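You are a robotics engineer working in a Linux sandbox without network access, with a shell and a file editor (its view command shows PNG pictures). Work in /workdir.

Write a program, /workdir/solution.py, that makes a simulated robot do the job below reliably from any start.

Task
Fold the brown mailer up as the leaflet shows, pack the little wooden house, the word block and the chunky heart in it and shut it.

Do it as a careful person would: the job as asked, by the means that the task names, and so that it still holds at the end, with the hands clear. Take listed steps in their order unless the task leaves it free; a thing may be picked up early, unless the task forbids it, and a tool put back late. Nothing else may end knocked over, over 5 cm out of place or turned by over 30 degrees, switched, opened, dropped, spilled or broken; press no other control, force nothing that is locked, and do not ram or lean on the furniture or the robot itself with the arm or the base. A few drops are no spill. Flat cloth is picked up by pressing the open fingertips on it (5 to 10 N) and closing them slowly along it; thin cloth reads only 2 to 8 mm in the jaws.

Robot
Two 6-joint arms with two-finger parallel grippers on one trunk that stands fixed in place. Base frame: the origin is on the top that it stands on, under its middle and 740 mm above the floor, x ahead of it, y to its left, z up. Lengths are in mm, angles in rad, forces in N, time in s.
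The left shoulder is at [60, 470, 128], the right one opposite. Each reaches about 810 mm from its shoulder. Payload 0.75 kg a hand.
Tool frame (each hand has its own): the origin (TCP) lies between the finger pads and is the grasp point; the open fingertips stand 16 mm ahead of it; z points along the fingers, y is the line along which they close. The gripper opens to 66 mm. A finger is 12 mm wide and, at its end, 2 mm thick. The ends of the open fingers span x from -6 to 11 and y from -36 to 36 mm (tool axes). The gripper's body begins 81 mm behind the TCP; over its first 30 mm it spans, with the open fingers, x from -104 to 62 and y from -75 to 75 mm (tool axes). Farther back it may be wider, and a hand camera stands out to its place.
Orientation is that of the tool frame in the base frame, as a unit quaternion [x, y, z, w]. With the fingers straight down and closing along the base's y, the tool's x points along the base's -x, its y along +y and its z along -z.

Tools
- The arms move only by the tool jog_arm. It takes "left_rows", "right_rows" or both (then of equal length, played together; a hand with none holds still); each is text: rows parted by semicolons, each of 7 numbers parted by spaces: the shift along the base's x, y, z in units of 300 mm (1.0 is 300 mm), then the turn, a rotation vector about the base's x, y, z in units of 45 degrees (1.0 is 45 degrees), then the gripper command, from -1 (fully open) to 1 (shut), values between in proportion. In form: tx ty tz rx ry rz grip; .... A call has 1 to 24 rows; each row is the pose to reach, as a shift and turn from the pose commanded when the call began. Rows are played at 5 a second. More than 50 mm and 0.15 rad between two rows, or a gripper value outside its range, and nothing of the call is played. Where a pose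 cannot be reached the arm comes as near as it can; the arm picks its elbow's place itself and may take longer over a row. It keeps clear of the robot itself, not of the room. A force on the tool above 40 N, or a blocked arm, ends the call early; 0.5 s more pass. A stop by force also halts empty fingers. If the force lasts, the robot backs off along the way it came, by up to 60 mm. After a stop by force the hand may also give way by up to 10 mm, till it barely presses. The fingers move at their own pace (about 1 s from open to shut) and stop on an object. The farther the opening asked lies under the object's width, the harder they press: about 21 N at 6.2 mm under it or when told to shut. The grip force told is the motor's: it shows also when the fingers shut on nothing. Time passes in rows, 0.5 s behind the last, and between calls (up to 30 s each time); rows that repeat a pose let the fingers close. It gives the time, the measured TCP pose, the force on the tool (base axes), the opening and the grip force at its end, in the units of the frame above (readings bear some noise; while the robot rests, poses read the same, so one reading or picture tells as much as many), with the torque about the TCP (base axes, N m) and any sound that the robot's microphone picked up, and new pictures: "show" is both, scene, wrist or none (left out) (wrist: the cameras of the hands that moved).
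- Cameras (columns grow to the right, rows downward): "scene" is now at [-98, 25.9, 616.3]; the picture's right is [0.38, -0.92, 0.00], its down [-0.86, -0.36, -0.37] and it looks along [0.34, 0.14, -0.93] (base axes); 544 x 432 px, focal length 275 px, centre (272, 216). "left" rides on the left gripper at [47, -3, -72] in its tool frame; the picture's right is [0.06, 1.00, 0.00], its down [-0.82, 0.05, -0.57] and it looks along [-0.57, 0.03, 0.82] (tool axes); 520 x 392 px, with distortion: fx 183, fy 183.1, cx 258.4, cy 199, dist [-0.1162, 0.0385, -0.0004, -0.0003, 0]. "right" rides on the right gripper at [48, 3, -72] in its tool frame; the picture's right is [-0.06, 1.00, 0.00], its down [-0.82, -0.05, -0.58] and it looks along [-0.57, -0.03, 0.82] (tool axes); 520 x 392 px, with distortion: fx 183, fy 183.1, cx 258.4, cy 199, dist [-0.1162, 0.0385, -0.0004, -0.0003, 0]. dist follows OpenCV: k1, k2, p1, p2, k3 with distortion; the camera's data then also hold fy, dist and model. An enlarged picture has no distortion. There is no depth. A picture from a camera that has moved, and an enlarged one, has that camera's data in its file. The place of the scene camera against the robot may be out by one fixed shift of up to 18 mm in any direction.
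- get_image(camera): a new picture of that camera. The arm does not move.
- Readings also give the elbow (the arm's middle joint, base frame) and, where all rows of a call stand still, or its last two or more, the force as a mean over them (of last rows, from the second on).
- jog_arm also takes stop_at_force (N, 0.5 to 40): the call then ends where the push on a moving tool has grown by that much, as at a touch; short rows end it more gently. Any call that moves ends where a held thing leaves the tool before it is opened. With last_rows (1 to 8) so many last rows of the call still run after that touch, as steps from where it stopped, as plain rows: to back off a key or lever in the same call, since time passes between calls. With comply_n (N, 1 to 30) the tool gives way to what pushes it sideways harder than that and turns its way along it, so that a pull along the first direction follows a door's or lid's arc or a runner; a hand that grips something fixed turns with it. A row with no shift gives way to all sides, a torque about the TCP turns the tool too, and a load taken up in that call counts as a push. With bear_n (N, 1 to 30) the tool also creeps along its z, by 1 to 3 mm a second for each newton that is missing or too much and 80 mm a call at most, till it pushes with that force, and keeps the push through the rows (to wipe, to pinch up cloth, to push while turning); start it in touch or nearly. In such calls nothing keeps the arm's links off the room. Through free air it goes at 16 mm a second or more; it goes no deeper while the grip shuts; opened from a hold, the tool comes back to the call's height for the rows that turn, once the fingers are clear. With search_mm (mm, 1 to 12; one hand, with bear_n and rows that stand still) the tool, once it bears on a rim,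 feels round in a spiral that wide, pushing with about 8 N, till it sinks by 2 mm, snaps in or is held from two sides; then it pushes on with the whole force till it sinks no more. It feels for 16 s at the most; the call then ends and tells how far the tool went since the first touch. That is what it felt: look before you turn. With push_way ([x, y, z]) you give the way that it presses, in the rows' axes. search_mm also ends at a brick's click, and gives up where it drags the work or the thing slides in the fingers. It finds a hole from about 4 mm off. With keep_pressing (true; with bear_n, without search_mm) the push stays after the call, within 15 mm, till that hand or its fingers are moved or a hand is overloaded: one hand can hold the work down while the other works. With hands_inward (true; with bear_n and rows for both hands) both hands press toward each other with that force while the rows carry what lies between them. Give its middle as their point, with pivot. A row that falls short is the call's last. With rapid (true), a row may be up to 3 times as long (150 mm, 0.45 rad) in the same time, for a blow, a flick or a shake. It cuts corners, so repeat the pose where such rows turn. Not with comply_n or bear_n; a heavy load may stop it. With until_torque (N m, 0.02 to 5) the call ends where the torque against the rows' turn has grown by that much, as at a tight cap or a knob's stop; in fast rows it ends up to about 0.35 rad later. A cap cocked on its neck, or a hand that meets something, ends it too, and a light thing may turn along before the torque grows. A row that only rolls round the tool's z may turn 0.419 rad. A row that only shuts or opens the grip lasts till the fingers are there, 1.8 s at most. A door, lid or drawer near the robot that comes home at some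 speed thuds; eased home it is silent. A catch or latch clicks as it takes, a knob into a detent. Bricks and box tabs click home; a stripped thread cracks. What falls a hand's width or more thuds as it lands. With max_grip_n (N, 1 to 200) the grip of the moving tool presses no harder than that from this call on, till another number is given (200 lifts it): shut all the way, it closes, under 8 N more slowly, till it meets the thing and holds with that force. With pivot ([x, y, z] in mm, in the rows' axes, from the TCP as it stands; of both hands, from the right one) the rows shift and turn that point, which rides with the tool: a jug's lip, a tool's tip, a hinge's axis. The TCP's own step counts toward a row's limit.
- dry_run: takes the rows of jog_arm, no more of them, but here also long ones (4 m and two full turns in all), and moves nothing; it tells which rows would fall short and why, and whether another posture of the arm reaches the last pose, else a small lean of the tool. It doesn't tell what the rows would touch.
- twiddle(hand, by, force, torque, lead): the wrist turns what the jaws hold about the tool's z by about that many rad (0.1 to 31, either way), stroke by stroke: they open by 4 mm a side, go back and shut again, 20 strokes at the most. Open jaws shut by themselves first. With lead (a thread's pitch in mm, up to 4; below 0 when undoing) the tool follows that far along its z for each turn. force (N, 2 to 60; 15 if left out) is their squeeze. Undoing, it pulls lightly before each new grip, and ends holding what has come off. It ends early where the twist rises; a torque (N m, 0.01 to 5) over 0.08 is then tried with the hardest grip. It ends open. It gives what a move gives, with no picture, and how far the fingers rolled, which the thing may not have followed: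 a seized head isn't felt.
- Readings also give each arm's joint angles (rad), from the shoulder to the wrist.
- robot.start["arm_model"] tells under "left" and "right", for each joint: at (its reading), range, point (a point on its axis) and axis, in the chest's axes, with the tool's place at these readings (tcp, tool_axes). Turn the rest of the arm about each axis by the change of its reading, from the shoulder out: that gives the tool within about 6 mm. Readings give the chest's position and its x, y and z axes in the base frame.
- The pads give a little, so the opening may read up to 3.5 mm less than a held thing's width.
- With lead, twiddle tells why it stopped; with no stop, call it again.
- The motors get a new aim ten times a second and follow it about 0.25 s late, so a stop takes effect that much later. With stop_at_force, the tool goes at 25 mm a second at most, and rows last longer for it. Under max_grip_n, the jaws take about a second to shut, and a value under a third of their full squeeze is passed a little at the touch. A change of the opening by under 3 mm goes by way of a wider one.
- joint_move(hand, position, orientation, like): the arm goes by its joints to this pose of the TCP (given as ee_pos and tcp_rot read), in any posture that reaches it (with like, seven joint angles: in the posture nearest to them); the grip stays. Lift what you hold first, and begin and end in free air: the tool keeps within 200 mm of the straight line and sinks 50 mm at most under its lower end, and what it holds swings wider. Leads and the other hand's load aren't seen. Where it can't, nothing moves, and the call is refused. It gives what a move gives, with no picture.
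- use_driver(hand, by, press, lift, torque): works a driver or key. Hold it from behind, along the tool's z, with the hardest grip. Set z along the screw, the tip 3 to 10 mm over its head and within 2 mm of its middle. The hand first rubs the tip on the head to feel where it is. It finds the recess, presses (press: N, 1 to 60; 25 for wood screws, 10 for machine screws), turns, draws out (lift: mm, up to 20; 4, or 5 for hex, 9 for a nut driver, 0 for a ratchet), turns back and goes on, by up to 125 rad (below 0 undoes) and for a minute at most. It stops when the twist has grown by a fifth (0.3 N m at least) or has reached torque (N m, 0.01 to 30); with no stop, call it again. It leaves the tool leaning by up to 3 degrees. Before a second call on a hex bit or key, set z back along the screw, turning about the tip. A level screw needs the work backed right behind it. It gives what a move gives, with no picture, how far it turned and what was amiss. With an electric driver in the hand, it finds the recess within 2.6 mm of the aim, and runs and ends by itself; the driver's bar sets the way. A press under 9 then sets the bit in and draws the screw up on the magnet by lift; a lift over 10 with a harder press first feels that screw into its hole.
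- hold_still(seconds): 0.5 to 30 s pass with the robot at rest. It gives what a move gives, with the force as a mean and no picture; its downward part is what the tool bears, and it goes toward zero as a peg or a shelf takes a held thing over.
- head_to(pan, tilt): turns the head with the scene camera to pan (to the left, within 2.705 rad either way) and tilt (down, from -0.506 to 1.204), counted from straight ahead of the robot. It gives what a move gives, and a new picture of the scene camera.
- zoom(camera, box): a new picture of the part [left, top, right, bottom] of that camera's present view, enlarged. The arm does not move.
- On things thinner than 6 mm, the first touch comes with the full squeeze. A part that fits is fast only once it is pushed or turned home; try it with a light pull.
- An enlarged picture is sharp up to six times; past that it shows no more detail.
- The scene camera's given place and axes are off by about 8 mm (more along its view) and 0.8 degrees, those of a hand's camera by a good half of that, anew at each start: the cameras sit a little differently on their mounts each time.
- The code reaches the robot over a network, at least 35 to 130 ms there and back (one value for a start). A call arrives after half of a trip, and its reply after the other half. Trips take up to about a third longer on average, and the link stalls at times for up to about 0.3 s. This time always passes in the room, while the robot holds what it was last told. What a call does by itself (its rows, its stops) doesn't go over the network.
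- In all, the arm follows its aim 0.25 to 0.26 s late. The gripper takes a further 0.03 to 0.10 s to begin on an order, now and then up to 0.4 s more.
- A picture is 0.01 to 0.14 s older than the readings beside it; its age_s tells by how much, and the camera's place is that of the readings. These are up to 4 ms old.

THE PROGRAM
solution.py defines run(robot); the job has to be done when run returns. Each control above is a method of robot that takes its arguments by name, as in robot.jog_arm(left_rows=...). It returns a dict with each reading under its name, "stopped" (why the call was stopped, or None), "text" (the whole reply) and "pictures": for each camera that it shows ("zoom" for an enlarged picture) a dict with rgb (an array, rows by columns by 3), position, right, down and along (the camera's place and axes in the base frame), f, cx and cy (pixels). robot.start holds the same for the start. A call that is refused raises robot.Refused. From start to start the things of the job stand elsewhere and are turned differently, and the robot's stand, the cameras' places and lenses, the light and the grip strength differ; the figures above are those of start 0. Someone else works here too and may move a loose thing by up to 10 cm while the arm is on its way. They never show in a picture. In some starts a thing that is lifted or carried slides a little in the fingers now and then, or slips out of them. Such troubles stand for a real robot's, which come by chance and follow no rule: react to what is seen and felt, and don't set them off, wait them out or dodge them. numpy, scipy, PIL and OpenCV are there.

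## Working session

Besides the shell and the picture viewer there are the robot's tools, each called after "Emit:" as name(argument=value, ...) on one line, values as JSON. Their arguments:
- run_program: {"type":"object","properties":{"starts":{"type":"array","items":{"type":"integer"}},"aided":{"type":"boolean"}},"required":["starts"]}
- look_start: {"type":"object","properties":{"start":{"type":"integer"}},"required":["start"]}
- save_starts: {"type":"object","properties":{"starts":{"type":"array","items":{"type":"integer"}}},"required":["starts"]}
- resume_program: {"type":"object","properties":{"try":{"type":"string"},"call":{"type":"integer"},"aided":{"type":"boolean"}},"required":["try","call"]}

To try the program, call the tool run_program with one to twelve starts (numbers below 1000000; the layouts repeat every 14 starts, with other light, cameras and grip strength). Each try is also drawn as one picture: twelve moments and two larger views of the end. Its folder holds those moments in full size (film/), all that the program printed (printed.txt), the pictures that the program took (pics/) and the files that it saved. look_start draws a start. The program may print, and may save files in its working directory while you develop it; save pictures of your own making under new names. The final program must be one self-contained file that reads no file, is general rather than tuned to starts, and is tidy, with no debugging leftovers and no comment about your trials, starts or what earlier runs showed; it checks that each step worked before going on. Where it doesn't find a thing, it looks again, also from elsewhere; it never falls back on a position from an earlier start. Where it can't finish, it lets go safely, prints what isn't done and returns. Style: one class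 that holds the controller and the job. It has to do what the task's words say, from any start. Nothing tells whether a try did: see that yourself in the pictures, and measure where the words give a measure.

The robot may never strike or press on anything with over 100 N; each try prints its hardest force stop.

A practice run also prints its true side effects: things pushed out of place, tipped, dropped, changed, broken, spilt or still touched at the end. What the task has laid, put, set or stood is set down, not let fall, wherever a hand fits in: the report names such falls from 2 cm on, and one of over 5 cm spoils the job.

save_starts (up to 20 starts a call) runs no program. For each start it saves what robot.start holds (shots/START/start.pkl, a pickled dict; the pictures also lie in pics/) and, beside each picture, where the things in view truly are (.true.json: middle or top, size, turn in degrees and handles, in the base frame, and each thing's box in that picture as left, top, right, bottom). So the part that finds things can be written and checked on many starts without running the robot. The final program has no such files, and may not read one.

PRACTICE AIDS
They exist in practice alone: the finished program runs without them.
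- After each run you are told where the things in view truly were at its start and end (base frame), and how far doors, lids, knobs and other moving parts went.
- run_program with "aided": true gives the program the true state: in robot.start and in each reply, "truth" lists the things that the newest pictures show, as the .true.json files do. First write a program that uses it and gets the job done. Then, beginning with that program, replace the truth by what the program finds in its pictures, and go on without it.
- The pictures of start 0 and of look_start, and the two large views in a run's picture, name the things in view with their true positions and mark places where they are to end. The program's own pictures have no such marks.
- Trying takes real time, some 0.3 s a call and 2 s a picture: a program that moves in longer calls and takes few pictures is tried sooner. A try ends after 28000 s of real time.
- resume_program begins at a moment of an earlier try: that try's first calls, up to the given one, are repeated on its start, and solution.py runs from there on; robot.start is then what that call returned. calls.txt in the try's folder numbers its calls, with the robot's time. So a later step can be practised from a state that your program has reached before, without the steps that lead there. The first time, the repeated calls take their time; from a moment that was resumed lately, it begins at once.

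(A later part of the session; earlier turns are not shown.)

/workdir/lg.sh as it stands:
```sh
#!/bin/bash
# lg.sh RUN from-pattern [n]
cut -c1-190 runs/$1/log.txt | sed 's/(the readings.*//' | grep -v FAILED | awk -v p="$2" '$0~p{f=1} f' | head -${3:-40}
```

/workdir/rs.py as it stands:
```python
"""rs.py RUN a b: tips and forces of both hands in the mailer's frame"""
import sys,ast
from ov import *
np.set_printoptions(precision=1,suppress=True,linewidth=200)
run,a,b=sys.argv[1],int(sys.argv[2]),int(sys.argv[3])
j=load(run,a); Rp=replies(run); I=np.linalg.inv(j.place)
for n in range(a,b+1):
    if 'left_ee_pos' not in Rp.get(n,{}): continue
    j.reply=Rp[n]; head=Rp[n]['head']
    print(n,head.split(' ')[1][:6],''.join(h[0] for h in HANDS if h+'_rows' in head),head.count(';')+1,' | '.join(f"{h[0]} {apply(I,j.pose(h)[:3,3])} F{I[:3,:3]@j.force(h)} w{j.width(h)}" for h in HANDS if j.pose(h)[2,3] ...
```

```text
truly, parts that move: brown mailer left inner wall turns from 90 (shut) to 0 (open) degrees: 0 at the start, 0 to 99.5 on the way, 85.4 at the end; brown mailer left wall top turns from 90 (shut) to 0 (open) degrees: 0 at the start, 0 to 98.5 on the way, 93.9 at the end; brown mailer left front ear turns from 90 (shut) to 0 (open) degrees: -0 at the start, -26.3 to 144.4 on the way, 89.5 at the end; brown mailer left outer wall turns from 90 (shut) to 0 (open) degrees: -0 at the start, -0.1 to 90.6 on the way, 89.5 at the end; brown mailer left back ear turns from 90 (shut) to 0 (open) degrees: 0 at the start, -32.8 to 144.9 on the way, 89.4 at the end; brown mailer front wall turns from 90 (shut) to 0 (open) degrees: 0 at the start, 0 to 145.8 on the way, 90.1 at the end; brown mailer right inner wall turns from 90 (shut) to 0 (open) degrees: 0 at the start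, 0 to 109.3 on the way, 85.3 at the end; brown mailer right wall top turns from 90 (shut) to 0 (open) degrees: 0 at the start, 0 to 98.9 on the way, 93.9 at the end
fold_wing broke off: stopped in row 2 (left hand): the force on the tool passed its limit at 40 N (the readings are from after the stop); the commanded pose is now the measured one
Stopped, as tuck_in did not succeed. Not done: shut the lid.

start 46: the program ran to its end; ended at 1460 s after 722 calls; force stops 0; side effects: none; picture: runs/062_start46/film.png
truly, at the start (base frame, mm): brown mailer middle [210.0, -47.0, 2.0], turned 83.0 degrees; little wooden house middle [74.0, 295.0, 13.0], turned -14.0 degrees; brown mailer inside top [206.0, -47.0, 3.0], turned 83.0 degrees; word block middle [153.0, 283.0, 13.0], turned -103.0 degrees; chunky heart middle [-6.0, 306.0, 13.0], turned -90.0 degrees; brown mailer right front ear middle [302.0, 53.0, 2.0], turned to -0.0 degrees (shut 90.0, open 0.0); brown mailer front wall middle [290.0, -57.0, 2.0], turned to 0.0 degrees (shut 90.0, open 0.0); brown mailer right outer wall middle [225.0, 71.0, 2.0], turned to -0.0 degrees (shut 90.0, open 0.0); brown mailer right wall top middle [228.0, 103.0, 2.0], turned to 0.0 degrees (shut 90.0, open 0.0); brown mailer right inner wall middle [232.0, 134.0, 2.0], turned to 0.0 degrees (shut 90.0, open 0.0); brown mailer right back ear middle [144.0, 72.0, 2.0], turned to 0.0 degrees (shut 90.0, open 0.0); brown mailer back wall middle [130.0, -38.0, 2.0], turned to -0.0 degrees (shut 90.0, open 0.0); brown mailer left front ear middle [276.0, -166.0, 2.0], turned to -0.0 degrees (shut 90.0, open 0.0); brown mailer left outer wall middle [196.0, -166.0, 2.0], turned to -0.0 degrees (shut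 90.0, open 0.0); brown mailer left wall top middle [192.0, -197.0, 2.0], turned to 0.0 degrees (shut 90.0, open 0.0); brown mailer left back ear middle [118.0, -147.0, 2.0], turned to 0.0 degrees (shut 90.0, open 0.0)
truly, at the end (base frame, mm): brown mailer middle [215.0, -7.0, 2.0], turned -91.0 degrees; little wooden house middle [231.0, 47.0, 11.0], turned -92.0 degrees; brown mailer inside top [219.0, -7.0, 3.0], turned -91.0 degrees; word block middle [228.0, -57.0, 11.0], turned 180.0 degrees; chunky heart middle [213.0, -6.0, 11.0], turned -178.0 degrees; order tray middle [74.0, 295.0, 8.0], turned -98.0 degrees; brown mailer right wall top middle [214.0, -95.0, 59.0], turned to 86.5 degrees (shut 90.0, open 0.0); brown mailer right back ear middle [243.0, -95.0, 28.0], turned to 89.5 degrees (shut 90.0, open 0.0); brown mailer right outer wall middle [214.0, -98.0, 30.0], turned to 89.5 degrees (shut 90.0, open 0.0); brown mailer left wall top middle [217.0, 81.0, 58.0], turned to 94.8 degrees (shut 90.0, open 0.0); brown mailer right inner wall middle [214.0, -91.0, 31.0], turned to 92.8 degrees (shut 90.0, open 0.0); brown mailer right lid wing middle [215.0, -85.0, 36.0], turned to 93.6 degrees (shut 90.0, open 0.0); brown mailer left outer wall middle [217.0, 84.0, 30.0], turned to 89.5 degrees (shut 90.0, open 0.0); brown mailer left inner wall middle [217.0, 77.0, 30.0], turned to 84.5 degrees (shut 90.0, open 0.0); brown mailer left lid wing middle [218.0, 71.0, 36.0], turned to 92.8 degrees (shut 90.0, open 0.0); brown mailer lid middle [216.0, -7.0, 56.0], turned to 91.2 degrees (shut 90.0, open 0.0)
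truly, parts that move: brown mailer right front ear turns from 90 (shut) to 0 (open) degrees: -0 at the start, -58.8 to 145.1 on the way, 89.4 at the end; brown mailer front wall turns from 90 (shut) to 0 (open) degrees: 0 at the start, 0 to 154.9 on the way, 89 at the end; brown mailer right outer wall turns from 90 (shut) to 0 (open) degrees: -0 at the start, -0 to 90.5 on the way, 89.5 at the end; brown mailer right wall top turns from 90 (shut) to 0 (open) degrees: 0 at the start, 0 to 99.3 on the way, 86.5 at the end; brown mailer right inner wall turns from 90 (shut) to 0 (open) degrees: 0 at the start, 0 to 108.1 on the way, 92.8 at the end; brown mailer right back ear turns from 90 (shut) to 0 (open) degrees: 0 at the start, -27.9 to 143.2 on the way, 89.5 at the end; brown mailer back wall turns from 90 (shut) to 0 (open) degrees: -0 at the start, -0 to 148.3 on the way, 91.3 at the end; brown mailer left front ear turns from 90 (shut) to 0 (open) degrees: -0 at the start, -58.8 to 143.9 on the way, 89.4 at the end
The mailer is folded, packed and shut.

start 47: the program ran to its end; ended at 1521 s after 767 calls; force stops 0; side effects: none; picture: runs/062_start47/film.png
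truly, at the start (base frame, mm): brown mailer middle [194.0, -11.0, 2.0], turned 60.0 degrees; little wooden house middle [215.0, 310.0, 13.0], turned 179.0 degrees; brown mailer inside top [190.0, -9.0, 3.0], turned 60.0 degrees; word block middle [135.0, 303.0, 13.0], turned 90.0 degrees; chunky heart middle [296.0, 317.0, 13.0], turned 103.0 degrees; order tray middle [215.0, 310.0, 8.0], turned 95.0 degrees; brown mailer right inner wall middle [286.0, 146.0, 2.0], turned to 0.0 degrees (shut 90.0, open 0.0); brown mailer right wall top middle [270.0, 119.0, 2.0], turned to 0.0 degrees (shut 90.0, open 0.0); brown mailer right back ear middle [181.0, 124.0, 2.0], turned to 0.0 degrees (shut 90.0, open 0.0); brown mailer right outer wall middle [254.0, 92.0, 2.0], turned to -0.0 degrees (shut 90.0, open 0.0); brown mailer right lid wing middle [105.0, 156.0, 2.0], turned to 0.0 degrees (shut 90.0, open 0.0); brown mailer right front ear middle [318.0, 44.0, 2.0], turned to -0.0 degrees (shut 90.0, open 0.0); brown mailer left front ear middle [207.0, -147.0, 2.0], turned to -0.0 degrees (shut 90.0, open 0.0)
truly, at the end (base frame, mm): brown mailer middle [207.0, -23.0, 2.0], turned -90.0 degrees; little wooden house middle [219.0, 26.0, 11.0], turned 89.0 degrees; brown mailer inside top [211.0, -23.0, 3.0], turned -90.0 degrees; word block middle [221.0, -72.0, 11.0], turned 2.0 degrees; chunky heart middle [206.0, -23.0, 11.0], turned -2.0 degrees; order tray middle [215.0, 310.0, 8.0], turned 95.0 degrees; brown mailer right wall top middle [207.0, -111.0, 59.0], turned to 87.7 degrees (shut 90.0, open 0.0); brown mailer right outer wall middle [207.0, -114.0, 30.0], turned to 89.5 degrees (shut 90.0, open 0.0); brown mailer right back ear middle [235.0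, -111.0, 28.0], turned to 89.5 degrees (shut 90.0, open 0.0); brown mailer right inner wall middle [207.0, -107.0, 31.0], turned to 91.6 degrees (shut 90.0, open 0.0); brown mailer right front ear middle [176.0, -111.0, 29.0], turned to 89.4 degrees (shut 90.0, open 0.0); brown mailer left wall top middle [207.0, 65.0, 58.0], turned to 93.3 degrees (shut 90.0, open 0.0); brown mailer left outer wall middle [207.0, 68.0, 30.0], turned to 89.5 degrees (shut 90.0, open 0.0); brown mailer left back ear middle [236.0, 65.0, 28.0], turned to 89.5 degrees (shut 90.0, open 0.0); brown mailer left inner wall middle [207.0, 61.0, 30.0], turned to 86.0 degrees (shut 90.0, open 0.0); brown mailer left lid wing middle [207.0, 57.0, 36.0], turned to 88.9 degrees (shut 90.0, open 0.0)
truly, parts that move: brown mailer right inner wall turns from 90 (shut) to 0 (open) degrees: 0 at the start, 0 to 101.3 on the way, 91.6 at the end; brown mailer right wall top turns from 90 (shut) to 0 (open) degrees: 0 at the start, 0 to 98.3 on the way, 87.7 at the end; brown mailer right back ear turns from 90 (shut) to 0 (open) degrees: 0 at the start, -42.7 to 146.3 on the way, 89.5 at the end; brown mailer right outer wall turns from 90 (shut) to 0 (open) degrees: -0 at the start, -0 to 90.5 on the way, 89.5 at the end; brown mailer right lid wing turns from 90 (shut) to 0 (open) degrees: 0 at the start, 0 to 151.7 on the way, 88.9 at the end; brown mailer right front ear turns from 90 (shut) to 0 (open) degrees: -0 at the start, -32.9 to 139.4 on the way, 89.4 at the end; brown mailer left front ear turns from 90 (shut) to 0 (open) degrees: -0 at the start, -32.9 to 141 on the way, 89.4 at the end; brown mailer lid turns from 90 (shut) to 0 (open) degrees: -0 at the start, -11.5 to 91.3 on the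 way, 91.2 at the end
The mailer is folded, packed and shut.

start 48: the program ran to its end; ended at 1564 s after 807 calls; force stops 0; side effects: none; picture: runs/062_start48/film.png
truly, at the start (base frame, mm): brown mailer middle [215.0, -33.0, 2.0], turned 95.0 degrees; little wooden house middle [74.0, 311.0, 13.0], turned 174.0 degrees; brown mailer inside top [211.0, -33.0, 3.0], turned 95.0 degrees; word block middle [-6.0, 311.0, 13.0], turned 85.0 degrees; chunky heart middle [154.0, 312.0, 13.0], turned 98.0 degrees; brown mailer front wall middle [296.0, -26.0, 2.0], turned to 0.0 degrees (shut 90.0, open 0.0); brown mailer right front ear middle [286.0, 84.0, 2.0], turned to -0.0 degrees (shut 90.0, open 0.0); brown mailer right outer wall middle [206.0, 87.0, 2.0], turned to -0.0 degrees (shut 90.0, open 0.0); brown mailer right wall top middle [203.0, 118.0, 2.0], turned to 0.0 degrees (shut 90.0, open 0.0); brown mailer left front ear middle [304.0, -136.0, 2.0], turned to -0.0 degrees (shut 90.0, open 0.0); brown mailer back wall middle [134.0, -39.0, 2.0], turned to -0.0 degrees (shut 90.0, open 0.0); brown mailer right inner wall middle [201.0, 149.0, 2.0], turned to 0.0 degrees (shut 90.0, open 0.0); brown mailer right back ear middle [127.0, 71.0, 2.0], turned to 0.0 degrees (shut 90.0, open 0.0); brown mailer left outer wall middle [225.0, -152.0, 2.0], turned to -0.0 degrees (shut 90.0, open 0.0); brown mailer left wall top middle [228.0, -183.0, 2.0], turned to 0.0 degrees (shut 90.0, open 0.0); brown mailer left back ear middle [145.0, -149.0, 2.0], turned to 0.0 degrees (shut 90.0, open 0.0)
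truly, at the end (base frame, mm): brown mailer middle [206.0, -19.0, 2.0], turned -91.0 degrees; little wooden house middle [220.0, 34.0, 11.0], turned 88.0 degrees; brown mailer inside top [210.0, -19.0, 3.0], turned -91.0 degrees; word block middle [215.0, -71.0, 11.0], turned -1.0 degrees; chunky heart middle [205.0, -18.0, 11.0], turned -4.0 degrees; order tray middle [74.0, 311.0, 8.0], turned 90.0 degrees; brown mailer right wall top middle [204.0, -107.0, 58.0], turned to 94.3 degrees (shut 90.0, open 0.0); brown mailer right back ear middle [233.0, -107.0, 28.0], turned to 89.5 degrees (shut 90.0, open 0.0); brown mailer right outer wall middle [204.0, -110.0, 30.0], turned to 89.5 degrees (shut 90.0, open 0.0); brown mailer right inner wall middle [204.0, -103.0, 30.0], turned to 84.9 degrees (shut 90.0, open 0.0); brown mailer right lid wing middle [205.0, -98.0, 35.0], turned to 91.9 degrees (shut 90.0, open 0.0); brown mailer left wall top middle [207.0, 69.0, 58.0], turned to 94.4 degrees (shut 90.0, open 0.0); brown mailer left outer wall middle [207.0, 72.0, 30.0], turned to 89.5 degrees (shut 90.0, open 0.0); brown mailer left back ear middle [236.0, 68.0, 28.0], turned to 89.5 degrees (shut 90.0, open 0.0); brown mailer left inner wall middle [207.0, 65.0, 30.0], turned to 84.8 degrees (shut 90.0, open 0.0); brown mailer left lid wing middle [208.0, 61.0, 36.0], turned to 88.9 degrees (shut 90.0, open 0.0)
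truly, parts that move: brown mailer front wall turns from 90 (shut) to 0 (open) degrees: 0 at the start, 0 to 156.8 on the way, 89 at the end; brown mailer right front ear turns from 90 (shut) to 0 (open) degrees: -0 at the start, -65.7 to 139 on the way, 89.4 at the end; brown mailer right outer wall turns from 90 (shut) to 0 (open) degrees: -0 at the start, -0 to 90.5 on the way, 89.5 at the end; brown mailer right wall top turns from 90 (shut) to 0 (open) degrees: 0 at the start, 0 to 99.3 on the way, 94.3 at the end; brown mailer left front ear turns from 90 (shut) to 0 (open) degrees: -0 at the start, -65.1 to 144.6 on the way, 89.4 at the end; brown mailer back wall turns from 90 (shut) to 0 (open) degrees: -0 at the start, -0.4 to 150.7 on the way, 91.3 at the end; brown mailer right inner wall turns from 90 (shut) to 0 (open) degrees: 0 at the start, 0 to 108.1 on the way, 84.9 at the end; brown mailer right back ear turns from 90 (shut) to 0 (open) degrees: 0 at the start, -38.3 to 143 on the way, 89.5 at the end
pack broke off: the word block does not sit between the fingers
The mailer is folded, packed and shut.

start 49: the program ran to its end; ended at 1515 s after 751 calls; force stops 0; side effects: none; picture: runs/062_start49/film.png
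truly, at the start (base frame, mm): brown mailer middle [132.0, -144.0, 2.0], turned 78.0 degrees; little wooden house middle [83.0, 265.0, 13.0], turned -164.0 degrees; brown mailer inside top [128.0, -143.0, 3.0], turned 78.0 degrees; word block middle [8.0, 236.0, 13.0], turned 107.0 degrees; chunky heart middle [158.0, 296.0, 13.0], turned 120.0 degrees; order tray middle [83.0, 265.0, 8.0], turned 112.0 degrees; brown mailer left front ear middle [187.0, -268.0, 2.0], turned to -0.0 degrees (shut 90.0, open 0.0); brown mailer left inner wall middle [95.0, -322.0, 2.0], turned to 0.0 degrees (shut 90.0, open 0.0); brown mailer left wall top middle [101.0, -292.0, 2.0], turned to 0.0 degrees (shut 90.0, open 0.0); brown mailer left outer wall middle [108.0, -261.0, 2.0], turned to -0.0 degrees (shut 90.0, open 0.0); brown mailer front wall middle [211.0, -160.0, 2.0], turned to 0.0 degrees (shut 90.0, open 0.0); brown mailer right inner wall middle [170.0, 35.0, 2.0], turned to 0.0 degrees (shut 90.0, open 0.0); brown mailer right wall top middle [164.0, 4.0, 2.0], turned to 0.0 degrees (shut 90.0, open 0.0)
truly, at the end (base frame, mm): brown mailer middle [203.0, -17.0, 2.0], turned -89.0 degrees; little wooden house middle [215.0, 38.0, 11.0], turned 93.0 degrees; brown mailer inside top [207.0, -17.0, 3.0], turned -89.0 degrees; word block middle [217.0, -66.0, 11.0], turned 6.0 degrees; chunky heart middle [202.0, -16.0, 11.0], turned 0.0 degrees; order tray middle [83.0, 266.0, 8.0], turned 112.0 degrees; brown mailer right wall top middle [204.0, -104.0, 59.0], turned to 87.0 degrees (shut 90.0, open 0.0); brown mailer right outer wall middle [204.0, -108.0, 30.0], turned to 89.5 degrees (shut 90.0, open 0.0); brown mailer right back ear middle [233.0,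 -104.0, 28.0], turned to 89.5 degrees (shut 90.0, open 0.0); brown mailer right inner wall middle [204.0, -101.0, 31.0], turned to 92.3 degrees (shut 90.0, open 0.0); brown mailer right lid wing middle [205.0, -96.0, 35.0], turned to 91.3 degrees (shut 90.0, open 0.0); brown mailer left wall top middle [202.0, 71.0, 58.0], turned to 94.8 degrees (shut 90.0, open 0.0); brown mailer left back ear middle [231.0, 71.0, 28.0], turned to 89.5 degrees (shut 90.0, open 0.0); brown mailer left outer wall middle [202.0, 74.0, 30.0], turned to 89.5 degrees (shut 90.0, open 0.0); brown mailer left inner wall middle [202.0, 67.0, 30.0], turned to 84.5 degrees (shut 90.0, open 0.0); brown mailer left lid wing middle [202.0, 63.0, 36.0], turned to 89.8 degrees (shut 90.0, open 0.0)
truly, parts that move: brown mailer left front ear turns from 90 (shut) to 0 (open) degrees: -0 at the start, -41.1 to 143.6 on the way, 89.4 at the end; brown mailer left inner wall turns from 90 (shut) to 0 (open) degrees: 0 at the start, 0 to 109.7 on the way, 84.5 at the end; brown mailer left wall top turns from 90 (shut) to 0 (open) degrees: 0 at the start, 0 to 99.5 on the way, 94.8 at the end; brown mailer left outer wall turns from 90 (shut) to 0 (open) degrees: -0 at the start, -0.2 to 90.5 on the way, 89.5 at the end; brown mailer front wall turns from 90 (shut) to 0 (open) degrees: 0 at the start, 0 to 150 on the way, 89.1 at the end; brown mailer right inner wall turns from 90 (shut) to 0 (open) degrees: 0 at the start, 0 to 108.4 on the way, 92.3 at the end; brown mailer right wall top turns from 90 (shut) to 0 (open) degrees: 0 at the start, 0 to 98.8 on the way, 87 at the end; brown mailer left back ear turns from 90 (shut) to 0 (open) degrees: 0 at the start, -48.1 to 146 on the way, 89.5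 at the end
The mailer is folded, packed and shut.

start 50: the program ran to its end; ended at 1541 s after 770 calls; force stops 0; side effects: none; picture: runs/062_start50/film.png
truly, at the start (base frame, mm): brown mailer middle [158.0, -74.0, 2.0], turned 67.0 degrees; little wooden house middle [119.0, 256.0, 13.0], turned 173.0 degrees; brown mailer inside top [154.0, -73.0, 3.0], turned 67.0 degrees; word block middle [39.0, 258.0, 13.0], turned 84.0 degrees; chunky heart middle [200.0, 254.0, 13.0], turned 97.0 degrees; order tray middle [119.0, 256.0, 8.0], turned 89.0 degrees; brown mailer left front ear middle [189.0, -207.0, 2.0], turned to -0.0 degrees (shut 90.0, open 0.0); brown mailer left inner wall middle [88.0, -243.0, 2.0], turned to 0.0 degrees (shut 90.0, open 0.0); brown mailer left wall top middle [100.0, -214.0, 2.0], turned to 0.0 degrees (shut 90.0, open 0.0); brown mailer right inner wall middle [228.0, 94.0, 2.0], turned to 0.0 degrees (shut 90.0, open 0.0); brown mailer front wall middle [233.0, -105.0, 2.0], turned to 0.0 degrees (shut 90.0, open 0.0); brown mailer left outer wall middle [112.0, -185.0, 2.0], turned to -0.0 degrees (shut 90.0, open 0.0)
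truly, at the end (base frame, mm): brown mailer middle [201.0, -10.0, 2.0], turned -94.0 degrees; little wooden house middle [221.0, 41.0, 11.0], turned 85.0 degrees; brown mailer inside top [205.0, -10.0, 3.0], turned -94.0 degrees; word block middle [209.0, -64.0, 11.0], turned -3.0 degrees; chunky heart middle [199.0, -9.0, 11.0], turned -3.0 degrees; order tray middle [119.0, 256.0, 8.0], turned 89.0 degrees; brown mailer right wall top middle [195.0, -98.0, 59.0], turned to 86.8 degrees (shut 90.0, open 0.0); brown mailer right back ear middle [224.0, -99.0, 28.0], turned to 89.5 degrees (shut 90.0, open 0.0); brown mailer right outer wall middle [195.0, -101.0, 30.0], turned to 89.5 degrees (shut 90.0, open 0.0); brown mailer left wall top middle [206.0, 78.0, 58.0], turned to 94.8 degrees (shut 90.0, open 0.0); brown mailer right inner wall middle [195.0, -94.0, 31.0], turned to 92.5 degrees (shut 90.0, open 0.0); brown mailer right lid wing middle [196.0, -89.0, 35.0], turned to 91.8 degrees (shut 90.0, open 0.0); brown mailer right front ear middle [165.0, -96.0, 29.0], turned to 89.4 degrees (shut 90.0, open 0.0); brown mailer left outer wall middle [207.0, 81.0, 30.0], turned to 89.5 degrees (shut 90.0, open 0.0); brown mailer left inner wall middle [206.0, 74.0, 30.0], turned to 84.5 degrees (shut 90.0, open 0.0); brown mailer left lid wing middle [207.0, 70.0, 36.0], turned to 88.9 degrees (shut 90.0, open 0.0)
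truly, parts that move: brown mailer left front ear turns from 90 (shut) to 0 (open) degrees: -0 at the start, -28.9 to 140.7 on the way, 89.4 at the end; brown mailer left inner wall turns from 90 (shut) to 0 (open) degrees: 0 at the start, -0.1 to 109 on the way, 84.5 at the end; brown mailer left wall top turns from 90 (shut) to 0 (open) degrees: 0 at the start, -0.2 to 99 on the way, 94.8 at the end; brown mailer right inner wall turns from 90 (shut) to 0 (open) degrees: 0 at the start, -0.1 to 107.3 on the way, 92.5 at the end; brown mailer front wall turns from 90 (shut) to 0 (open) degrees: 0 at the start, 0 to 147.2 on the way, 89 at the end; brown mailer left outer wall turns from 90 (shut) to 0 (open) degrees: -0 at the start, -0.1 to 90.5 on the way, 89.5 at the end; brown mailer right wall top turns from 90 (shut) to 0 (open) degrees: 0 at the start, 0 to 99.3 on the way, 86.8 at the end; brown mailer right outer wall turns from 90 (shut) to 0 (open) degrees: -0 at the start, -0 to 90.5 on the way, 89.5 at the end
The mailer is folded, packed and shut.

start 51: the program ran to its end; ended at 1559 s after 790 calls; force stops 0; side effects: none; picture: runs/062_start51/film.png
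truly, at the start (base frame, mm): brown mailer middle [185.0, -36.0, 2.0], turned 124.0 degrees; little wooden house middle [125.0, 252.0, 13.0], turned 166.0 degrees; brown mailer inside top [182.0, -39.0, 3.0], turned 124.0 degrees; word block middle [46.0, 263.0, 13.0], turned 77.0 degrees; chunky heart middle [205.0, 240.0, 13.0], turned 90.0 degrees; brown mailer left inner wall middle [288.0, -188.0, 2.0], turned to 0.0 degrees (shut 90.0, open 0.0); brown mailer left wall top middle [270.0, -162.0, 2.0], turned to 0.0 degrees (shut 90.0, open 0.0); brown mailer left outer wall middle [252.0, -135.0, 2.0], turned to -0.0 degrees (shut 90.0, open 0.0); brown mailer left back ear middle [181.0, -172.0, 2.0], turned to 0.0 degrees (shut 90.0, open 0.0); brown mailer left lid wing middle [108.0, -210.0, 2.0], turned to 0.0 degrees (shut 90.0, open 0.0); brown mailer left front ear middle [313.0, -83.0, 2.0], turned to -0.0 degrees (shut 90.0, open 0.0)
truly, at the end (base frame, mm): brown mailer middle [208.0, -9.0, 2.0], turned -91.0 degrees; little wooden house middle [222.0, 38.0, 11.0], turned 88.0 degrees; brown mailer inside top [212.0, -10.0, 3.0], turned -91.0 degrees; word block middle [221.0, -62.0, 11.0], turned 2.0 degrees; chunky heart middle [208.0, -12.0, 11.0], turned -1.0 degrees; order tray middle [125.0, 252.0, 8.0], turned 82.0 degrees; brown mailer right wall top middle [206.0, -97.0, 59.0], turned to 81.3 degrees (shut 90.0, open 0.0); brown mailer right back ear middle [235.0, -98.0, 28.0], turned to 89.5 degrees (shut 90.0, open 0.0); brown mailer right outer wall middle [206.0, -100.0, 30.0], turned to 89.6 degrees (shut 90.0, open 0.0); brown mailer right inner wall middle [206.0, -93.0, 32.0], turned to 97.9 degrees (shut 90.0, open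 0.0); brown mailer left wall top middle [209.0, 78.0, 58.0], turned to 94.9 degrees (shut 90.0, open 0.0); brown mailer right lid wing middle [207.0, -88.0, 36.0], turned to 93.7 degrees (shut 90.0, open 0.0); brown mailer left outer wall middle [209.0, 82.0, 30.0], turned to 89.5 degrees (shut 90.0, open 0.0); brown mailer left inner wall middle [209.0, 74.0, 30.0], turned to 84.3 degrees (shut 90.0, open 0.0); brown mailer left lid wing middle [210.0, 70.0, 36.0], turned to 90.5 degrees (shut 90.0, open 0.0); brown mailer lid middle [208.0, -9.0, 56.0], turned to 91.2 degrees (shut 90.0, open 0.0)
truly, parts that move: brown mailer left inner wall turns from 90 (shut) to 0 (open) degrees: 0 at the start, 0 to 109.2 on the way, 84.3 at the end; brown mailer left wall top turns from 90 (shut) to 0 (open) degrees: 0 at the start, 0 to 98.8 on the way, 94.9 at the end; brown mailer left outer wall turns from 90 (shut) to 0 (open) degrees: -0 at the start, -0.1 to 90.5 on the way, 89.5 at the end; brown mailer left back ear turns from 90 (shut) to 0 (open) degrees: 0 at the start, -38.8 to 146.5 on the way, 89.5 at the end; brown mailer left lid wing turns from 90 (shut) to 0 (open) degrees: 0 at the start, -1.4 to 153.4 on the way, 90.5 at the end; brown mailer left front ear turns from 90 (shut) to 0 (open) degrees: -0 at the start, -27.9 to 143.5 on the way, 89.4 at the end; brown mailer back wall turns from 90 (shut) to 0 (open) degrees: -0 at the start, -0.1 to 151 on the way, 91.3 at the end; brown mailer lid turns from 90 (shut) to 0 (open) degrees: -0 at the start, -7 to 91.3 on the way, 91.2 at the end
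The mailer is folded, packed and shut.

start 53: the program ran to its end; ended at 1571 s after 793 calls; force stops 0; side effects: none; picture: runs/062_start53/film.png
truly, at the start (base frame, mm): brown mailer middle [200.0, -116.0, 2.0], turned 66.0 degrees; little wooden house middle [86.0, 214.0, 13.0], turned 12.0 degrees; brown mailer inside top [196.0, -115.0, 3.0], turned 66.0 degrees; word block middle [162.0, 239.0, 13.0], turned -77.0 degrees; chunky heart middle [9.0, 188.0, 13.0], turned -64.0 degrees; brown mailer right front ear middle [318.0, -49.0, 2.0], turned to -0.0 degrees (shut 90.0, open 0.0); brown mailer right outer wall middle [249.0, -8.0, 2.0], turned to -0.0 degrees (shut 90.0, open 0.0); brown mailer right wall top middle [262.0, 21.0, 2.0], turned to 0.0 degrees (shut 90.0, open 0.0); brown mailer right inner wall middle [275.0, 50.0, 2.0], turned to 0.0 degrees (shut 90.0, open 0.0); brown mailer front wall middle [273.0, -150.0, 2.0], turned to 0.0 degrees (shut 90.0, open 0.0); brown mailer right back ear middle [173.0, 17.0, 2.0], turned to 0.0 degrees (shut 90.0, open 0.0); brown mailer back wall middle [126.0, -83.0, 2.0], turned to -0.0 degrees (shut 90.0, open 0.0); brown mailer right lid wing middle [95.0, 41.0, 2.0], turned to 0.0 degrees (shut 90.0, open 0.0); brown mailer left front ear middle [227.0, -250.0, 2.0], turned to -0.0 degrees (shut 90.0, open 0.0); brown mailer left outer wall middle [150.0, -225.0, 2.0], turned to -0.0 degrees (shut 90.0, open 0.0); brown mailer lid middle [54.0, -50.0, 2.0], turned to -0.0 degrees (shut 90.0, open 0.0)
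truly, at the end (base frame, mm): brown mailer middle [202.0, -20.0, 2.0], turned -89.0 degrees; little wooden house middle [217.0, 36.0, 11.0], turned -89.0 degrees; brown mailer inside top [206.0, -20.0, 3.0], turned -89.0 degrees; word block middle [217.0, -71.0, 11.0], turned -176.0 degrees; chunky heart middle [199.0, -19.0, 11.0], turned 178.0 degrees; brown mailer right wall top middle [203.0, -108.0, 59.0], turned to 89.2 degrees (shut 90.0, open 0.0); order tray middle [86.0, 214.0, 8.0], turned -72.0 degrees; brown mailer right back ear middle [232.0, -107.0, 28.0], turned to 89.5 degrees (shut 90.0, open 0.0); brown mailer right outer wall middle [203.0, -111.0, 30.0], turned to 89.5 degrees (shut 90.0, open 0.0); brown mailer right inner wall middle [203.0, -104.0, 31.0], turned to 90.1 degrees (shut 90.0, open 0.0); brown mailer right lid wing middle [204.0, -98.0, 36.0], turned to 94.4 degrees (shut 90.0, open 0.0); brown mailer right front ear middle [173.0, -108.0, 29.0], turned to 89.4 degrees (shut 90.0, open 0.0); brown mailer left wall top middle [201.0, 68.0, 59.0], turned to 88.1 degrees (shut 90.0, open 0.0); brown mailer left outer wall middle [201.0, 71.0, 30.0], turned to 89.5 degrees (shut 90.0, open 0.0); brown mailer left inner wall middle [201.0, 64.0, 31.0], turned to 91.2 degrees (shut 90.0, open 0.0); brown mailer left lid wing middle [202.0, 60.0, 36.0], turned to 88.9 degrees (shut 90.0, open 0.0)
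truly, parts that move: brown mailer right front ear turns from 90 (shut) to 0 (open) degrees: -0 at the start, -27.9 to 139.3 on the way, 89.4 at the end; brown mailer right outer wall turns from 90 (shut) to 0 (open) degrees: -0 at the start, -0 to 90.5 on the way, 89.5 at the end; brown mailer right wall top turns from 90 (shut) to 0 (open) degrees: 0 at the start, 0 to 99.3 on the way, 89.2 at the end; brown mailer right inner wall turns from 90 (shut) to 0 (open) degrees: 0 at the start, 0 to 100.5 on the way, 90.1 at the end; brown mailer front wall turns from 90 (shut) to 0 (open) degrees: 0 at the start, 0 to 146.8 on the way, 89 at the end; brown mailer right back ear turns from 90 (shut) to 0 (open) degrees: 0 at the start, -29.2 to 149.2 on the way, 89.5 at the end; brown mailer back wall turns from 90 (shut) to 0 (open) degrees: -0 at the start, -0.1 to 148.7 on the way, 91.3 at the end; brown mailer right lid wing turns from 90 (shut) to 0 (open) degrees: 0 at the start, -14.8 to 161.9 on the way, 94.4 at the end
The mailer is folded, packed and shut.

start 54: the program ran to its end; ended at 1461 s after 737 calls; force stops 0; side effects: none; picture: runs/062_start54/film.png
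truly, at the start (base frame, mm): brown mailer middle [171.0, -74.0, 2.0], turned 107.0 degrees; little wooden house middle [74.0, 235.0, 13.0], turned -173.0 degrees; brown mailer inside top [167.0, -75.0, 3.0], turned 107.0 degrees; word block middle [-4.0, 217.0, 13.0], turned 98.0 degrees; chunky heart middle [153.0, 253.0, 13.0], turned 111.0 degrees; brown mailer left inner wall middle [224.0, -249.0, 2.0], turned to 0.0 degrees (shut 90.0, open 0.0); brown mailer left wall top middle [215.0, -219.0, 2.0], turned to 0.0 degrees (shut 90.0, open 0.0); brown mailer left front ear middle [279.0, -157.0, 2.0], turned to -0.0 degrees (shut 90.0, open 0.0); brown mailer left outer wall middle [206.0, -189.0, 2.0], turned to -0.0 degrees (shut 90.0, open 0.0); brown mailer left back ear middle [127.0, -203.0, 2.0], turned to 0.0 degrees (shut 90.0, open 0.0)
truly, at the end (base frame, mm): brown mailer middle [194.0, -16.0, 2.0], turned -89.0 degrees; little wooden house middle [207.0, 35.0, 11.0], turned 92.0 degrees; brown mailer inside top [198.0, -16.0, 3.0], turned -89.0 degrees; word block middle [207.0, -68.0, 11.0], turned 1.0 degrees; chunky heart middle [192.0, -15.0, 11.0], turned 0.0 degrees; order tray middle [74.0, 235.0, 8.0], turned 103.0 degrees; brown mailer right wall top middle [196.0, -104.0, 58.0], turned to 93.9 degrees (shut 90.0, open 0.0); brown mailer right back ear middle [225.0, -103.0, 28.0], turned to 89.5 degrees (shut 90.0, open 0.0); brown mailer right outer wall middle [196.0, -107.0, 30.0], turned to 89.5 degrees (shut 90.0, open 0.0); brown mailer right inner wall middle [196.0, -100.0, 30.0], turned to 85.4 degrees (shut 90.0, open 0.0); brown mailer right lid wing middle [196.0, -96.0, 35.0], turned to 89.0 degrees (shut 90.0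, open 0.0); brown mailer left wall top middle [191.0, 72.0, 58.0], turned to 94.8 degrees (shut 90.0, open 0.0); brown mailer left outer wall middle [191.0, 75.0, 30.0], turned to 89.5 degrees (shut 90.0, open 0.0); brown mailer left inner wall middle [191.0, 68.0, 30.0], turned to 84.4 degrees (shut 90.0, open 0.0); brown mailer left lid wing middle [192.0, 64.0, 36.0], turned to 88.9 degrees (shut 90.0, open 0.0); brown mailer lid middle [194.0, -16.0, 56.0], turned to 91.2 degrees (shut 90.0, open 0.0)
truly, parts that move: brown mailer left inner wall turns from 90 (shut) to 0 (open) degrees: 0 at the start, 0 to 106.7 on the way, 84.4 at the end; brown mailer left wall top turns from 90 (shut) to 0 (open) degrees: 0 at the start, 0 to 99.3 on the way, 94.8 at the end; brown mailer left front ear turns from 90 (shut) to 0 (open) degrees: -0 at the start, -58.1 to 143.1 on the way, 89.4 at the end; brown mailer left outer wall turns from 90 (shut) to 0 (open) degrees: -0 at the start, -0.1 to 90.5 on the way, 89.5 at the end; brown mailer left back ear turns from 90 (shut) to 0 (open) degrees: 0 at the start, -24.8 to 141.1 on the way, 89.5 at the end; brown mailer left lid wing turns from 90 (shut) to 0 (open) degrees: 0 at the start, 0 to 149.2 on the way, 88.9 at the end; brown mailer front wall turns from 90 (shut) to 0 (open) degrees: -0 at the start, -0 to 154.7 on the way, 89 at the end; brown mailer back wall turns from 90 (shut) to 0 (open) degrees: -0 at the start, -0.5 to 146.8 on the way, 91.3 at the end
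The mailer is folded, packed and shut.

start 55: the program ran to its end; ended at 720 s after 344 calls; force stops 0; side effects: none; picture: runs/062_start55/film.png
truly, at the start (base frame, mm): brown mailer middle [145.0, -62.0, 2.0], turned 108.0 degrees; little wooden house middle [99.0, 255.0, 13.0], turned 143.0 degrees; brown mailer inside top [141.0, -63.0, 3.0], turned 108.0 degrees; word block middle [30.0, 297.0, 13.0], turned 54.0 degrees; chunky heart middle [168.0, 213.0, 13.0], turned 67.0 degrees; brown mailer left inner wall middle [202.0, -235.0, 2.0], turned to 0.0 degrees (shut 90.0, open 0.0); order tray middle [99.0, 255.0, 8.0], turned 59.0 degrees; brown mailer left wall top middle [193.0, -205.0, 2.0], turned to 0.0 degrees (shut 90.0, open 0.0); brown mailer left front ear middle [255.0, -141.0, 2.0], turned to -0.0 degrees (shut 90.0, open 0.0); brown mailer left outer wall middle [183.0, -175.0, 2.0], turned to -0.0 degrees (shut 90.0, open 0.0)
truly, at the end (base frame, mm): brown mailer middle [183.0, -54.0, 2.0], turned -113.0 degrees; little wooden house middle [100.0, 257.0, 13.0], turned 143.0 degrees; brown mailer inside top [187.0, -56.0, 3.0], turned -113.0 degrees; word block middle [31.0, 298.0, 13.0], turned 54.0 degrees; chunky heart middle [169.0, 216.0, 13.0], turned 67.0 degrees; brown mailer right lid wing middle [196.0, -168.0, 110.0], turned to 0.8 degrees (shut 90.0, open 0.0); brown mailer right back ear middle [195.0, -178.0, 28.0], turned to -14.3 degrees (shut 90.0, open 0.0); order tray middle [100.0, 257.0, 8.0], turned 59.0 degrees; brown mailer tuck flap middle [237.0, -76.0, 185.0], turned to -0.0 degrees (shut 90.0, open 0.0); brown mailer right inner wall middle [113.0, -223.0, 3.0], turned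 to 0.9 degrees (shut 90.0, open 0.0); brown mailer right wall top middle [125.0, -194.0, 2.0], turned to 1.0 degrees (shut 90.0, open 0.0); brown mailer lid middle [234.0, -75.0, 109.0], turned to -0.2 degrees (shut 90.0, open 0.0); brown mailer right outer wall middle [137.0, -164.0, 2.0], turned to -0.0 degrees (shut 90.0, open 0.0); brown mailer left inner wall middle [253.0, 115.0, 3.0], turned to 0.9 degrees (shut 90.0, open 0.0); brown mailer back wall middle [232.0, -74.0, 30.0], turned to 88.4 degrees (shut 90.0, open 0.0); brown mailer right front ear middle [86.0, -133.0, 28.0], turned to -8.9 degrees (shut 90.0, open 0.0)
truly, parts that move: brown mailer left inner wall turns from 90 (shut) to 0 (open) degrees: 0 at the start, 0 to 1.1 on the way, 0.9 at the end; brown mailer left wall top turns from 90 (shut) to 0 (open) degrees: 0 at the start, 0 to 2.3 on the way, 1 at the end; brown mailer left front ear turns from 90 (shut) to 0 (open) degrees: -0 at the start, -21.7 to -0 on the way, -7.4 at the end; brown mailer left outer wall turns from 90 (shut) to 0 (open) degrees: -0 at the start, -0.1 to 8.4 on the way, 0.1 at the end; brown mailer left back ear turns from 90 (shut) to 0 (open) degrees: 0 at the start, -31.8 to 145.9 on the way, 86.2 at the end; brown mailer left lid wing turns from 90 (shut) to 0 (open) degrees: 0 at the start, 0 to 0.5 on the way, 0.4 at the end; brown mailer front wall turns from 90 (shut) to 0 (open) degrees: 0 at the start, 0 to 144.1 on the way, 83.7 at the end; brown mailer back wall turns from 90 (shut) to 0 (open) degrees: -0 at the start, -0.7 to 149.2 on the way, 88.4 at the end
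fold_back_ear broke off: a pose was out of reach
fold_back_ear broke off: a pose was out of reach
fold_back_ear broke off: a pose was out of reach
fold_back_ear broke off: a pose was out of reach
fold_back_ear broke off: a pose was out of reach
Stopped, as fold_back_ear did not succeed. Not done: fold the box, pack the things, shut the lid.
```

```bash
cd /workdir; cp -r src src_bak_062; ./lg.sh 062_start45 '^crease_tuck' 75; echo; ./lg.sh 062_start55 '^fold_back_ear' 22
```

```text
crease_tuck right #539 t=1151 real=1093
   #553 dwell: moved [-0.2 -0.5] 1.1 i-=85 lid=-6 t-=95 tuck=105
  #567 SEEN 0.80 3s [199.  -2.] -93 BW=86 lid=-3 tuck=61 | ERR [ 1. -1.] -0 e+b=-4 e-b=-4 o-=8
fold_wing right #567 t=1218 real=1178
   #593 dwell: moved [-4.6 -9.9] -4.8 tilt1 lid=3 tuck=61 w+=19
  #610 SEEN 0.81 2s [187.   4.] -100 BW=92 lid=1 w+=17 | ERR [ 1. -1.] -0 e+b=-4 e-b=-4 o-=8
move_mailer left #610 t=1283 real=1288
   tight left 0.7/-3
  #621 SEEN 0.80 1s [196. -22.] -90 FW=89 | ERR [ 1. -1.] -0 e+b=-4 e+f=-5 e-b=-4
fold_wing right #621 t=1306 real=1313
   #646 dwell: moved [-2.  -3.3] 0.1 tilt1 w+=156
  #666 SEEN 0.81 2s [194. -20.] -90 w+=89 | ERR [ 2. -1.] 0 e+b=-4 e+f=-5 e-b=-4
fold_wing left #666 t=1389 real=1446
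   #692 dwell: moved [-0.6 -1.8] 0.9 tilt1 i+=94 t+=87 w-=153
  #709 SEEN 0.80 4s [193. -21.] -89 w-=90 | ERR [ 1. -1.] -1 e+b=-4 e+f=-5
tuck_in right #709 t=1453 real=1551
   >> 739 stopped in row 2 (right hand): the held thing left the tool; the commanded pose is now the measured one
  #762 SEEN 0.65 36s [192. -20.] -90 e-b=95 e-f=98 i+=95 lid=44 tuck=99 w+=115 w-=74 | ERR [ 2. -2.] -0 e+b=-4 e+f=-5 e-b=5 o-=9 w+=24 w-=-16
fold_wing left #762 t=1511 real=1664
   #787 dwell: moved [-0.9 -1.5] 0.6 lid=48 w-=155
  #809 SEEN 0.75 4s [192. -20.] -89 lid=40 t+=85 tuck=70 w+=90 w-=92 | ERR [ 1. -1.] -0 e+b=-4 e+f=-5 e-b=6 o-=8
tuck_in right #809 t=1603 real=1739
  #854 SEEN 0.69 33s [193. -19.] -89 BW=88 lid=53 tuck=60 w-=89 | ERR [ 1. -2.] -0 e+b=-4 e+f=-5 e-b=8 o-=7
tuck_in left #854 t=1653 real=1820
  #896 SEEN 0.78 6s [215. -15.] -97 BW=86 e-f=99 lid=54 tuck=63 w+=88 w-=84 | ERR [ 2. -1.] -0 e+b=-4 e+f=-5 e-b=8 o-=8 w-=-8
tuck_in right #896 t=1725 real=1869
  #943 SEEN 0.62 34s [227. -18.] -90 BW=89 e-f=102 lid=55 tuck=57 w-=74 | ERR [ 1. -2.] -0 e+b=-4 e+f=-5 e-b=9 o-=9 w-=-18
fold_wing left #943 t=1777 real=1956
   >> 961 stopped in row 2 (left hand): the force on the tool passed its limit at 40 N 
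   #962 failed: moved [13.6  2.9] -0.2 i+=85 t+=94 w+=105
    r tip [90.6 19.2 59.6] err [0. 0. 0.] F [ 0.6 -0.7  0.1] w 0.0 q [ 41   9 126  70  47 -35]
    l tip [-77.2   8.4  76.7] err [0. 0. 0.] F [-2.4  0.2  2.8] w 41.7 q [ 69  11 145   2 -50 121]
  #973 SEEN 0.73 4s [233. -20.] -88 lid=51 tuck=64 w+=85 w-=89 | ERR [ 1. -2.] -0 e+b=-4 e+f=-5 e-b=11 o-=7 w+=-6
tuck_in left #973 t=1846 real=2005
  #1018 SEEN 0.67 34s [247. -17.] -96 lid=53 o-=91 tuck=64 w+=88 w-=93 | ERR [ 1. -1.] -1 e+b=-4 e+f=-5 e-f=11
end #1018 t=1896 real=2087

fold_back_ear left #165 t=354 real=370
   tight right 1.1/21
   #183 dwell: moved [-0.9 -2.5] 0.4 FW=85 e-b=146
  #197 SEEN 0.92 4s [195. -59.] -111 e-b=86 | ERR [-0. -0.] 0 
fold_back_ear right #197 t=431 real=437
   >> 211 right hand out of reach, approached as far as the arm can: row 14 (row 14: the arm would meet the robot's body; short by 6.0 mm and 0.035 rad)
   #212 failed: moved [ 0.2 -1.8] -0.1 FW=84 e-b=86
    l tip [-66.   54.4  80.7] err [2.  0.6 2. ] F [-1.  -0.5  8.9] w 2.0 q [ 45  31 107 -82 -62  48]
    r tip [298.7 167.8  89.5] err [0. 0. 0.] F [-0.8  4.9 -1.4] w 0.0 q [ -33  -25  156 -129  -72  -55]
  #226 SEEN 0.92 4s [193. -59.] -111  | ERR [ 0. -0.] 0 
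fold_back_ear right #226 t=488 real=486
   >> 241 right hand out of reach, approached as far as the arm can: row 14 (row 14: the arm would meet the robot's body; short by 6.0 mm and 0.035 rad)
   #242 failed: moved [-0.  -2.1] -0.4 FW=84 e-b=86
    l tip [-68.   54.8  79.6] err [0.  1.1 0.9] F [-2.7 -0.5  9.9] w 1.9 q [ 45  30 108 -81 -62  47]
    r tip [300.3 168.7  89.1] err [0. 0. 0.] F [-0.2  4.1 -1.5] w 0.0 q [ -34  -25  156 -129  -72  -55]
  #256 SEEN 0.93 4s [192. -58.] -111  | ERR [ 1. -0.] -0 
fold_back_ear right #256 t=546 real=536
   >> 271 right hand out of reach, approached as far as the arm can: row 1 (row 1: the arm would meet the robot's body; short by 4.0 mm and 0.0 rad)
   #272 failed: moved [-0.9 -2.7] -0.5 FW=84 e-b=86
    l tip [-67.9  53.8  77.4] err [ 0.1  0.1 -1.3] F [2.2 2.4 3.6] w 1.5 q [ 46  30 108 -82 -62  47]
    r tip [287.8 139.1  81.1] err [0. 0. 0.] F [ 3.2  3.4 -0.4] w 0.0 q [ -35  -27  163 -127  -74  126]
  #286 SEEN 0.92 3s [190. -57.] -112  | ERR [ 0. -0.] -0 
```

```bash
cd /workdir; head -3 runs/062_start45/log.txt; python3 rs.py 062_start45 712 752 | cut -c1-160 | awk 'NR<6||NR%1==0' | sed 's/jog_ar//; s/ l \[/ [/' | cut -c1-140; ls runs/062_start45/pics | tail -42 | tr '\n' ' '
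```

```text
adjust 15 0.41
gauge [-5.  -1.8  0. ] 0.1
   arranged bend_front: 4 rehearsals 0s drag_blank right (array([ 204., -126.]), 101)
712  l 1 [-85.    9.7  68.2] F[-3.9 -2.4  1.2] w0.0 
713  l 4 [-84.3  10.5  60.5] F[ 0.3 -0.4  7.3] w0.0 
714  l 3 [-85.9  10.2  60. ] F[ 1.9  0.7 27.3] w0.0 
715  r 12 [-85.9  10.3  60.1] F[ 1.3  1.1 26.6] w0.0 
716  r 1 [-85.9  10.3  60.1] F[ 1.8  0.6 26.1] w0.0 
717  r 10 [-86.   10.2  60. ] F[ 2.   0.8 25.6] w0.0 | r [-33.4  39.2 146.3] F[-4.7  6.5 -0.8] w66.3 
718  r 5 [-86.   10.2  60.1] F[ 2.7  1.1 25.6] w0.0 | r [-33.5  23.7 143.1] F[-6.2  7.2  0.3] w66.3 
719  r 1 [-86.   10.2  60.1] F[ 1.7  0.1 25.6] w0.0 | r [-33.5  23.1 142.8] F[-5.6  8.   1.7] w66.3 
720  r 5 [-86.   10.1  60.1] F[ 2.9  0.7 25. ] w0.0 | r [-33.3   8.3 136.2] F[-6.   8.5  0.7] w66.3 
721  r 1 [-86.   10.1  60.1] F[ 2.4 -0.2 26. ] w0.0 | r [-33.2   7.3 135.8] F[-5.9  8.9 -0.5] w66.3 
722  r 1 [-86.   10.1  60.1] F[-0.4  0.1 26.8] w0.0 | r [-33.6   6.6 136.2] F[ 0.6  4.1 -0.7] w66.3 
723  r 5 [-86.   10.   60.1] F[ 1.3  0.8 25.4] w0.0 | r [-33.5  -8.4 125.9] F[-4.2  7.8  1.8] w66.3 
724  r 4 [-86.   10.   60.1] F[ 2.3  1.4 24.4] w0.0 | r [-35.5 -17.4 115.4] F[-6.8  4.   2.5] w60.6 
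725  r 1 [-86.   10.   60.1] F[ 3.7  0.4 23.8] w0.0 | r [-35.3 -17.  115.3] F[-4.1  0.1  1.9] w60.5 
726  r 1 [-85.9  10.   60.1] F[ 4.2  0.2 24.2] w0.0 | r [-34.4 -13.6 115.3] F[ 2.6 -3.1  0.5] w60.5 
727  r 3 [-85.9  10.   60.1] F[ 2.4  0.6 24.9] w0.0 | r [-35.4 -15.3 106.5] F[-5.2  1.9  3.6] w54.5 
728  r 1 [-85.9  10.   60.1] F[ 2.7  0.6 25. ] w0.0 | r [-35.2 -15.1 106.5] F[-6.2  1.   2.5] w54.5 
729  r 1 [-85.9  10.   60.1] F[ 2.1  0.7 24.1] w0.0 | r [-35.1 -13.7 105.5] F[-5.5  0.3  2.5] w54.9 
730  r 2 [-85.9  10.   60.1] F[ 2.6  1.2 24.6] w0.0 | r [-34.9 -13.9  98.6] F[-5.4 -0.   3.2] w45.5 
731  r 3 [-85.9  10.1  60.1] F[ 3.6  0.8 24.9] w0.0 | r [-35.1 -15.7  91.5] F[ 0.4 -0.7  6.1] w47.4 
732  r 1 [-85.9  10.1  60.1] F[ 4.3 -0.2 24.6] w0.0 | r [-35.1 -16.1  90.4] F[ 0.9 -1.1  5.2] w47.5 
733  r 3 [-85.9  10.1  60.2] F[ 2.   0.1 24.9] w0.0 | r [-33.7 -19.5  80.6] F[-1.8  0.6  4.5] w48.5 
734  r 1 [-85.9  10.1  60.2] F[ 2.8  0.6 24.7] w0.0 | r [-33.6 -20.   80.3] F[-0.2  0.7  4.3] w49.1 
735  r 1 [-85.9  10.1  60.2] F[ 2.7 -0.2 25.4] w0.0 | r [-33.7 -20.2  80. ] F[-1.1  1.9  4.8] w48.9 
736  r 1 [-85.9  10.1  60.2] F[ 3.1 -0.1 24.8] w0.0 | r [-34.  -20.8  79.9] F[-1.7  2.   2.6] w48.9 
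737  r 2 [-85.9  10.1  60.2] F[ 1.9 -0.5 25.1] w0.0 | r [-34.8 -24.2  76.6] F[7.7 1.3 1.6] w48.9 
738  r 1 [-85.9  10.1  60.2] F[ 1.3  0.1 26.2] w0.0 | r [-35.3 -24.4  75.7] F[ 9.2 -0.2  2.6] w48.8 
739  r 2 [-85.2  10.5  60.5] F[ 0.9 -0.5  2.6] w0.0 | r [-35.6 -27.3  72.3] F[-1.  -0.3  1.2] w47.8 
740  lr 1 [-86.2  10.1  60.6] F[ 3.7  1.7 20.3] w0.0 | r [-37.6 -28.1  74.6] F[ 5.3 -1.2 -0.4] w47.7 
741  r 1 [-86.3  10.2  60.7] F[ 4.9  3.7 20.2] w0.0 | r [-36.2 -28.8  72.6] F[-5.4  0.8  4.9] w48.0 
742  r 1 [-86.3  10.1  60.7] F[ 3.7  2.7 21.1] w0.0 | r [-35.4 -27.5  71.7] F[-5.1  0.1  3.8] w48.0 
743  r 2 [-86.4  10.1  60.7] F[ 4.   2.1 20.8] w0.0 | r [-35.9 -28.4  74.5] F[ 7.8 -2.2  0.4] w47.9 
744  r 1 [-86.5  10.   60.7] F[ 3.8  1.9 21.2] w0.0 | r [-35.8 -29.4  71.6] F[ 7.6 -1.1  1.9] w47.9 
745  r 1 [-86.5  10.   60.7] F[ 3.3  2.7 20.8] w0.0 | r [-35.9 -29.3  70.8] F[ 3.  -0.5  4.7] w47.9 
746  r 1 [-86.6  10.   60.7] F[ 3.9  2.1 21.2] w0.0 | r [-35.8 -29.2  69.8] F[-0.9 -1.2  5.3] w47.7 
747  r 2 [-86.6  10.   60.7] F[ 2.9  2.2 20.9] w0.0 | r [-34.  -29.   91.9] F[-0.1  0.4 -3.7] w65.7 
748  r 2 [-86.7  10.   60.7] F[ 4.   2.7 20.6] w0.0 | r [-35.4 -27.9 123.2] F[-1.1 -0.4 -4.1] w65.7 
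749  r 13 [-87.   10.1  60.4] F[ 2.5  1.7 21. ] w0.0 
750 joint_  1 [-87.   10.1  60.4] F[ 2.8  2.  21. ] w0.0 
751  l 3 [-87.   10.   60.9] F[ 0.2 -0.  -1.3] w0.0 
752  l 2 [-100.9   10.6   85. ] F[ 3.9  3.8 -2.6] w0.0 
704_zoom.json 704_zoom.png 725_zoom.json 725_zoom.png 751_zoom.json 751_zoom.png 769_zoom.json 769_zoom.png 816_zoom.json 816_zoom.png 817_zoom.json 817_zoom.png 818_zoom.json 818_zoom.png 819_zoom.json 819_zoom.png 821_zoom.json 821_zoom.png 822_zoom.json 822_zoom.png 823_zoom.json 823_zoom.png 848_zoom.json 848_zoom.png 870_zoom.json 870_zoom.png 910_zoom.json 910_zoom.png 911_zoom.json 911_zoom.png 912_zoom.json 912_zoom.png 913_zoom.json 913_zoom.png 914_zoom.json 914_zoom.png 915_zoom.json 915_zoom.png 916_zoom.json 916_zoom.png 959_zoom.json 959_zoom.png 
```

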